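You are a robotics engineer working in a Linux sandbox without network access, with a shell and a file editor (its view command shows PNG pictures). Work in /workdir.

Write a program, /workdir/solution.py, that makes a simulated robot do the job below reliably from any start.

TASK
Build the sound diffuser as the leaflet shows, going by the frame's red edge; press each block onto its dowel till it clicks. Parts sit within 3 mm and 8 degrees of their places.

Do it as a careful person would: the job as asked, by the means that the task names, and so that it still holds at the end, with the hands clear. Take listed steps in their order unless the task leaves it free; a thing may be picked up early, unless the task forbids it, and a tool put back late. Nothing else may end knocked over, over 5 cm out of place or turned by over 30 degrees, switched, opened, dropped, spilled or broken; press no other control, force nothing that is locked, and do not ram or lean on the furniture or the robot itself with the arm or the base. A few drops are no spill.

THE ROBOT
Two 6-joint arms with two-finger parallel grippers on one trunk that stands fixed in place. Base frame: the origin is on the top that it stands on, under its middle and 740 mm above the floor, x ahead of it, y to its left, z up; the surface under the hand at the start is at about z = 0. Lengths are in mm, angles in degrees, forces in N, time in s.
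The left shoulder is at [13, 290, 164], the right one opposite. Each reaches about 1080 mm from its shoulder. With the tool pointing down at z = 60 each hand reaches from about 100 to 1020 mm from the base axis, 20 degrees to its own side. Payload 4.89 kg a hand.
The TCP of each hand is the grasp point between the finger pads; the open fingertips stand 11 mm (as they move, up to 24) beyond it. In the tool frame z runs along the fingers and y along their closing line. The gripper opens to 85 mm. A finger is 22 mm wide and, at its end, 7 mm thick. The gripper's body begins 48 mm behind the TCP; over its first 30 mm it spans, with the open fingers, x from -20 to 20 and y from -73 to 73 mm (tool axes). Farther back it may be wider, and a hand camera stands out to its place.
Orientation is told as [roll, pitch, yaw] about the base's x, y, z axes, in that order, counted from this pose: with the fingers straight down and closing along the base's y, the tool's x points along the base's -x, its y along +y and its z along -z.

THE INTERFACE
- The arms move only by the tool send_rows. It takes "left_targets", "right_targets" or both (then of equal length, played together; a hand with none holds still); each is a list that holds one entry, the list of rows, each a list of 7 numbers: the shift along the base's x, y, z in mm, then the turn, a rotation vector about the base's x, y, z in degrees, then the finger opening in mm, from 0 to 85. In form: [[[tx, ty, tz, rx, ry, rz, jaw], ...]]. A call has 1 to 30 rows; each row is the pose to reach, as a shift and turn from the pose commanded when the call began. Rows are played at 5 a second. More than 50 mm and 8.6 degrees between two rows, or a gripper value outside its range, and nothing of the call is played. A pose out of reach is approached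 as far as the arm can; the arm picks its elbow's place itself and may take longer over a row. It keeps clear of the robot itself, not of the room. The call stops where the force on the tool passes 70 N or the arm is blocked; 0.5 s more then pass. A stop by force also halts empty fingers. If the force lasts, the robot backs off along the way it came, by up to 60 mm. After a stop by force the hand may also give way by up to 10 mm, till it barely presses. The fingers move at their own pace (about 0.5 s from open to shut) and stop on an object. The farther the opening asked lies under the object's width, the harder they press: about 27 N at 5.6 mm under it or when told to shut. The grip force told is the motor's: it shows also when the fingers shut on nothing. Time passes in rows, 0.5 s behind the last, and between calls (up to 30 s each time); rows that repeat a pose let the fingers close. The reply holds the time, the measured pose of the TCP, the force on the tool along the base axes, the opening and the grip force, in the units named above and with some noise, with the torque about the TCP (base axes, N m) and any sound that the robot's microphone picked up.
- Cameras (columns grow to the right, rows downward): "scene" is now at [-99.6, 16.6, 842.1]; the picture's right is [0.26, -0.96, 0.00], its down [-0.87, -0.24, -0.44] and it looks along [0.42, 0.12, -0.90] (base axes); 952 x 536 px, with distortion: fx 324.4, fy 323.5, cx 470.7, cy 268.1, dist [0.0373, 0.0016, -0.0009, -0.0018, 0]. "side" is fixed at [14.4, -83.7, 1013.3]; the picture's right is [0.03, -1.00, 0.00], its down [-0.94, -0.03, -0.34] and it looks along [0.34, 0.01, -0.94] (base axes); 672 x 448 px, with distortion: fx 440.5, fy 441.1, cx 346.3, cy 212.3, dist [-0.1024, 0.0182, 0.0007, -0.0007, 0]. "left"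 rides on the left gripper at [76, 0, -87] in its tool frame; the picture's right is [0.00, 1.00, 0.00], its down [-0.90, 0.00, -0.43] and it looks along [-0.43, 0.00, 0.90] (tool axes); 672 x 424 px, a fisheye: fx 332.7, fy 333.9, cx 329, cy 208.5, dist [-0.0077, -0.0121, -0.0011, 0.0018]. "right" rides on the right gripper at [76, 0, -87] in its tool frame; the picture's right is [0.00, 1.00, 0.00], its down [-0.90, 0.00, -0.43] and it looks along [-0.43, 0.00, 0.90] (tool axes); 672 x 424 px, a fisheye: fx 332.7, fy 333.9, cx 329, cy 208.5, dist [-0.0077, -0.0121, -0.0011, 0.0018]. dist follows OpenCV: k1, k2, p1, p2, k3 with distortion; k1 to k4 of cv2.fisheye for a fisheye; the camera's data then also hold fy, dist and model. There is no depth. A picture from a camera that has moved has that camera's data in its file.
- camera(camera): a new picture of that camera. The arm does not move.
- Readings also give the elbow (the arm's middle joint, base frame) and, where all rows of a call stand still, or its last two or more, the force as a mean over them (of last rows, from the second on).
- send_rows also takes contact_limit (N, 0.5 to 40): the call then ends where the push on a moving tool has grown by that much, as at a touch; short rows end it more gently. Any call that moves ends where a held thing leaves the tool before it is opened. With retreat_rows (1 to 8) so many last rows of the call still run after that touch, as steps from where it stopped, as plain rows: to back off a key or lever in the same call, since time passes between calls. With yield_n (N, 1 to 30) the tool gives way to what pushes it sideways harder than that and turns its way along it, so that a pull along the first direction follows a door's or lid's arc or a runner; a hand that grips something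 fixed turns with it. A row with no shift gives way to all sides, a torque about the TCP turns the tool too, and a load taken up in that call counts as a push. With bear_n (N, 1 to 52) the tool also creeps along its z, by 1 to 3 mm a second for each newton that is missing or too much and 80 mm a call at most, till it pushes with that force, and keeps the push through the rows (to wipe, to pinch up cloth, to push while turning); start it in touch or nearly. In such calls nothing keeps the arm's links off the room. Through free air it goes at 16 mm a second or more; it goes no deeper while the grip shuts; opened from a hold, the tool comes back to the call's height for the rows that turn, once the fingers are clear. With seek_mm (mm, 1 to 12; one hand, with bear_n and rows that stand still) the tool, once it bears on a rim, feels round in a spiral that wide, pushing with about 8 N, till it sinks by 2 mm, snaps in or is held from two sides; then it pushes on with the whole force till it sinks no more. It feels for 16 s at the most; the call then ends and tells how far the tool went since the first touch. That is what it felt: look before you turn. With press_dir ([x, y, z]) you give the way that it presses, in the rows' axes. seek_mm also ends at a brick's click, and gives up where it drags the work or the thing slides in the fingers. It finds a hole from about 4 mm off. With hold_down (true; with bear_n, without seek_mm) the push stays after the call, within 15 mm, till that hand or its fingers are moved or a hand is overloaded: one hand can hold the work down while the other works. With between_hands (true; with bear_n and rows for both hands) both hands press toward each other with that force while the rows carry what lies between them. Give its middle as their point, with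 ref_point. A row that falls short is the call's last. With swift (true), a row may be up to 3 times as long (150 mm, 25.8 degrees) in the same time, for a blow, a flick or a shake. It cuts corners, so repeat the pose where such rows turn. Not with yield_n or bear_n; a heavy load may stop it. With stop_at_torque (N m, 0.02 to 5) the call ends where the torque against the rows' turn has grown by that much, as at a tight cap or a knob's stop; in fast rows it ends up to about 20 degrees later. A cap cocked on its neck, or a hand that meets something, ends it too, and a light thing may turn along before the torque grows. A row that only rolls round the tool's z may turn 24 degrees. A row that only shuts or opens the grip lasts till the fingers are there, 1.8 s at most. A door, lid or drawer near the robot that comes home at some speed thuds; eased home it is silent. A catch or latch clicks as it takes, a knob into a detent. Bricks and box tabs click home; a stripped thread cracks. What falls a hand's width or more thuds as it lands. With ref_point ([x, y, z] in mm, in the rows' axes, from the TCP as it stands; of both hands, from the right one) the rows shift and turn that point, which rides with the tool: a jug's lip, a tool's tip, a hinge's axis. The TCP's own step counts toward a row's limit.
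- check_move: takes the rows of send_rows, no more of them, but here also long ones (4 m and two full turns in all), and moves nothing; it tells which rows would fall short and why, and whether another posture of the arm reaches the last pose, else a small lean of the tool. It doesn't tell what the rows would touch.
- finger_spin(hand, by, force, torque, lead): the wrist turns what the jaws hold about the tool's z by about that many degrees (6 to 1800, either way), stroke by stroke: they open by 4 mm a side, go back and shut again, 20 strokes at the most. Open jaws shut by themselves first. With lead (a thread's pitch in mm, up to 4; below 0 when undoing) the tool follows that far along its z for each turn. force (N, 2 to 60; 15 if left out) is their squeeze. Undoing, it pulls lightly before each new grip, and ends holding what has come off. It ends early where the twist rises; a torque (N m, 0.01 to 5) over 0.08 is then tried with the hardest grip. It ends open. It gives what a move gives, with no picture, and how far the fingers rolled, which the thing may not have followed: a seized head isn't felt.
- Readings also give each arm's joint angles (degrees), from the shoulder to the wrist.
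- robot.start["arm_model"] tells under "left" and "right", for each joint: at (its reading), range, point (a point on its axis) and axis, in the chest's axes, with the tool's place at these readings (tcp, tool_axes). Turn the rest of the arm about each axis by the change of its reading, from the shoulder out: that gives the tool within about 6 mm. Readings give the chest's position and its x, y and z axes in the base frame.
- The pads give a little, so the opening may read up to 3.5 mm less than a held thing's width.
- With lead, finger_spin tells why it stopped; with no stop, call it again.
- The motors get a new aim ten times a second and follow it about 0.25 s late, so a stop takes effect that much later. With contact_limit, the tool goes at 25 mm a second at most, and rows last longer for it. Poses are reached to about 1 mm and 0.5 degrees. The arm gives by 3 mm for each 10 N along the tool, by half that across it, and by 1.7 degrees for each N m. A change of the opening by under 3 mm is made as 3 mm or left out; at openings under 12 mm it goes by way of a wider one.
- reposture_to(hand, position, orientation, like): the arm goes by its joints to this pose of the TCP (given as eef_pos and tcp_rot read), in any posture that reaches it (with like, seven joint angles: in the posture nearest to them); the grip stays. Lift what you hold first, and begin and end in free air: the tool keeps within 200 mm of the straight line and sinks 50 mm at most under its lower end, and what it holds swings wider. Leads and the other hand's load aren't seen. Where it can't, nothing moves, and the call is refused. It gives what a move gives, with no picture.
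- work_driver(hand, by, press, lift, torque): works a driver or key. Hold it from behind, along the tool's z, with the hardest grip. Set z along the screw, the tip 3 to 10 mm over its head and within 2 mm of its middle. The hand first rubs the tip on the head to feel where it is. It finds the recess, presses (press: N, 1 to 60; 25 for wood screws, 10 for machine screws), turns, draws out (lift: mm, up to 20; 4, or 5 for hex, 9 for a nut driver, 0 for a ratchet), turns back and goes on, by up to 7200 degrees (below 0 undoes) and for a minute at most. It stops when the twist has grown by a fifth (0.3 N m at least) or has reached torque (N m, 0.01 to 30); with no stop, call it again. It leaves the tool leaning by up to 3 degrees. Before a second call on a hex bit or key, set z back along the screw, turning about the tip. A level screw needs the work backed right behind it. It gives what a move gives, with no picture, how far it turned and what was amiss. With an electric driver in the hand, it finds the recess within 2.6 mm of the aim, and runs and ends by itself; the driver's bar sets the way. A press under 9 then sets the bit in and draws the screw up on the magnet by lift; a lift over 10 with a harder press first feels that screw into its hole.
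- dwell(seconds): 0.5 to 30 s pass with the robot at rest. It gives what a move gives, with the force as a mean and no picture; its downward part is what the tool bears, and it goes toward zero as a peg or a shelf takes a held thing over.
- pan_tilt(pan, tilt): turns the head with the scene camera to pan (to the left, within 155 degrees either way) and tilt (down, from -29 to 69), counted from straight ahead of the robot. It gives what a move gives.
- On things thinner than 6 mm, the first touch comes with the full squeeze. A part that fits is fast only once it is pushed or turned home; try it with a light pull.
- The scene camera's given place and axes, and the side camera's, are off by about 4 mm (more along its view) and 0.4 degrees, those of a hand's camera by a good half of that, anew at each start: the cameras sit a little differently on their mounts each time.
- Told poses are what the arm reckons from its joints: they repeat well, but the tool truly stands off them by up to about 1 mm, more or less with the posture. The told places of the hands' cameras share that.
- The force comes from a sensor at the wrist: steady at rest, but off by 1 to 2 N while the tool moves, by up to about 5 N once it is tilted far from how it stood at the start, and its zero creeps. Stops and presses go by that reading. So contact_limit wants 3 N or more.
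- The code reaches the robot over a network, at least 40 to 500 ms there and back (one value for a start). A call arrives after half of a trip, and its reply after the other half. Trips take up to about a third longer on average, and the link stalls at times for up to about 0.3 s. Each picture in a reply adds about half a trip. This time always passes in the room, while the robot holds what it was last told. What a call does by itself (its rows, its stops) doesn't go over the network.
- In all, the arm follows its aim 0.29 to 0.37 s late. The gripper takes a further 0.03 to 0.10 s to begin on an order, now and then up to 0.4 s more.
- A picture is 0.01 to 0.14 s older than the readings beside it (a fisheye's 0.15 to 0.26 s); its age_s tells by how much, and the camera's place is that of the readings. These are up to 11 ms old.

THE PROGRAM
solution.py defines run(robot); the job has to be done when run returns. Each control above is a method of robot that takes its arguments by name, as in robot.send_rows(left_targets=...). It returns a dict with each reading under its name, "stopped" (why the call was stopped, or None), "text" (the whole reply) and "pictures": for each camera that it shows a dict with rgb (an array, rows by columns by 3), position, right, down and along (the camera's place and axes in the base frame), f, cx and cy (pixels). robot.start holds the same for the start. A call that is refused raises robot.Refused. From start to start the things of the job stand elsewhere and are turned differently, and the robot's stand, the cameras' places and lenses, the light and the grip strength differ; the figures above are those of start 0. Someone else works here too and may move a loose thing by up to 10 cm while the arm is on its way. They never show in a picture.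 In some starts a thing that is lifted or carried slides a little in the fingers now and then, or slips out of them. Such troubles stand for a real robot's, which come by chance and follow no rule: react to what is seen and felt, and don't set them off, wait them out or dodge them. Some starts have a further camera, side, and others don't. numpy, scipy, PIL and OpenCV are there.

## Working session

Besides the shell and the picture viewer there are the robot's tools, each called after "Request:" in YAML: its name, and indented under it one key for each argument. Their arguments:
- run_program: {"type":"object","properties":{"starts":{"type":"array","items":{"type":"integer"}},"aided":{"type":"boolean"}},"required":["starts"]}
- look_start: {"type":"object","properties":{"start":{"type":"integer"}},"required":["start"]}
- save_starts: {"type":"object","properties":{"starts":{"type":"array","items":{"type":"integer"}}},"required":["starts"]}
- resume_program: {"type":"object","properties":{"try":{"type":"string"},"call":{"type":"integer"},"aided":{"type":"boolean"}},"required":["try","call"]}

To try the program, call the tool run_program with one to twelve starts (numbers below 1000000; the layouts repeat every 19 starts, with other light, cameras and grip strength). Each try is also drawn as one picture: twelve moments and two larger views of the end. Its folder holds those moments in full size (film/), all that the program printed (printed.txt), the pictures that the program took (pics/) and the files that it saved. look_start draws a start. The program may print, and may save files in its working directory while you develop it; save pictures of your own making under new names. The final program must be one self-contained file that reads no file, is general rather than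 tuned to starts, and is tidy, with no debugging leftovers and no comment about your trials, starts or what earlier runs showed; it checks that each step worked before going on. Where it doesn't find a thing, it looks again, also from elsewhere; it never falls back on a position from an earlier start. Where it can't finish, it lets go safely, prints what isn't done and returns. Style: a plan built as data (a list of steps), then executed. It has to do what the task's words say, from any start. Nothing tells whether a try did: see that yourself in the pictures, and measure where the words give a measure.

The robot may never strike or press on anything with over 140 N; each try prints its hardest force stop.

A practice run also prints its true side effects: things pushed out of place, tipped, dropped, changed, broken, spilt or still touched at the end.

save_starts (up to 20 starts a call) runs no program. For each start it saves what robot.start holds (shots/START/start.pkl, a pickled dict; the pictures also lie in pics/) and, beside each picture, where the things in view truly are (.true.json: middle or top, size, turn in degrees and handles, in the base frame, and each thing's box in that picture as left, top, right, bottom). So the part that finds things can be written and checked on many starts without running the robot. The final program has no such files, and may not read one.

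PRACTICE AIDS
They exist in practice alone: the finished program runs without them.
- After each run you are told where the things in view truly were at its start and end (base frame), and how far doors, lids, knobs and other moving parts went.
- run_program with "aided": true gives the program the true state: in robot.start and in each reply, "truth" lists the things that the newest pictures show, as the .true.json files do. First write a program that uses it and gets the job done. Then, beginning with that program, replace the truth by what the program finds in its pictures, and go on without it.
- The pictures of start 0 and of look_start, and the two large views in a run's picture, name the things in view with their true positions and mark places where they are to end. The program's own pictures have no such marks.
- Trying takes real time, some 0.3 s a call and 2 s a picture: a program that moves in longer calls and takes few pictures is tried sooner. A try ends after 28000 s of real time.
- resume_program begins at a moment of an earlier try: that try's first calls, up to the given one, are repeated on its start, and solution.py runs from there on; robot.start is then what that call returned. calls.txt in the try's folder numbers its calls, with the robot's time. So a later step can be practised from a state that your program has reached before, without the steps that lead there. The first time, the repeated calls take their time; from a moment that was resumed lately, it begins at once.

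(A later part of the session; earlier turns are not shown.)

View /workdir/v/leaflets.png

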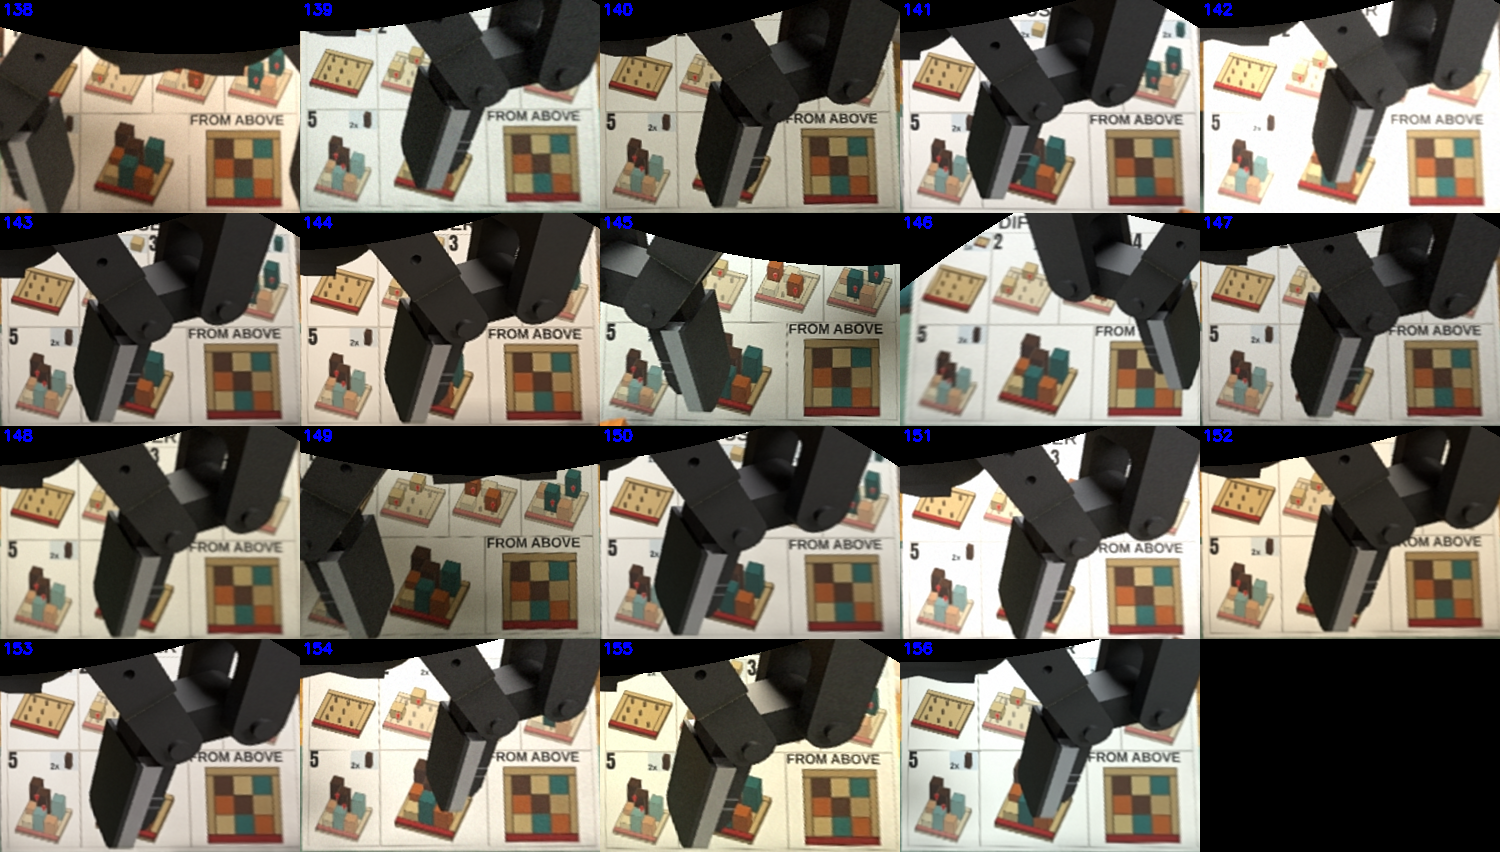

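```bash
cd /workdir && cmp solution.py runs/040_start156/solution.py && cmp solution.py lib.py && echo "final file = last run"; grep -n "open(\|pickle\|truth\|import " solution.py; grep -n "print(" solution.py; cp solution.py v/solution_v3.py
```

```text
final file = last run
8:import contextlib
9:import copy
10:import itertools
11:from collections import deque, namedtuple
12:from dataclasses import dataclass, field
14:import cv2
15:import numpy as np
16:from scipy import ndimage
17:from scipy.spatial.transform import Rotation
1785:                print(f"The {step.colour} block for {step.place}: {mishap}.")
1810:            print(f"Not done: the {step.colour} block for {step.place} "
```

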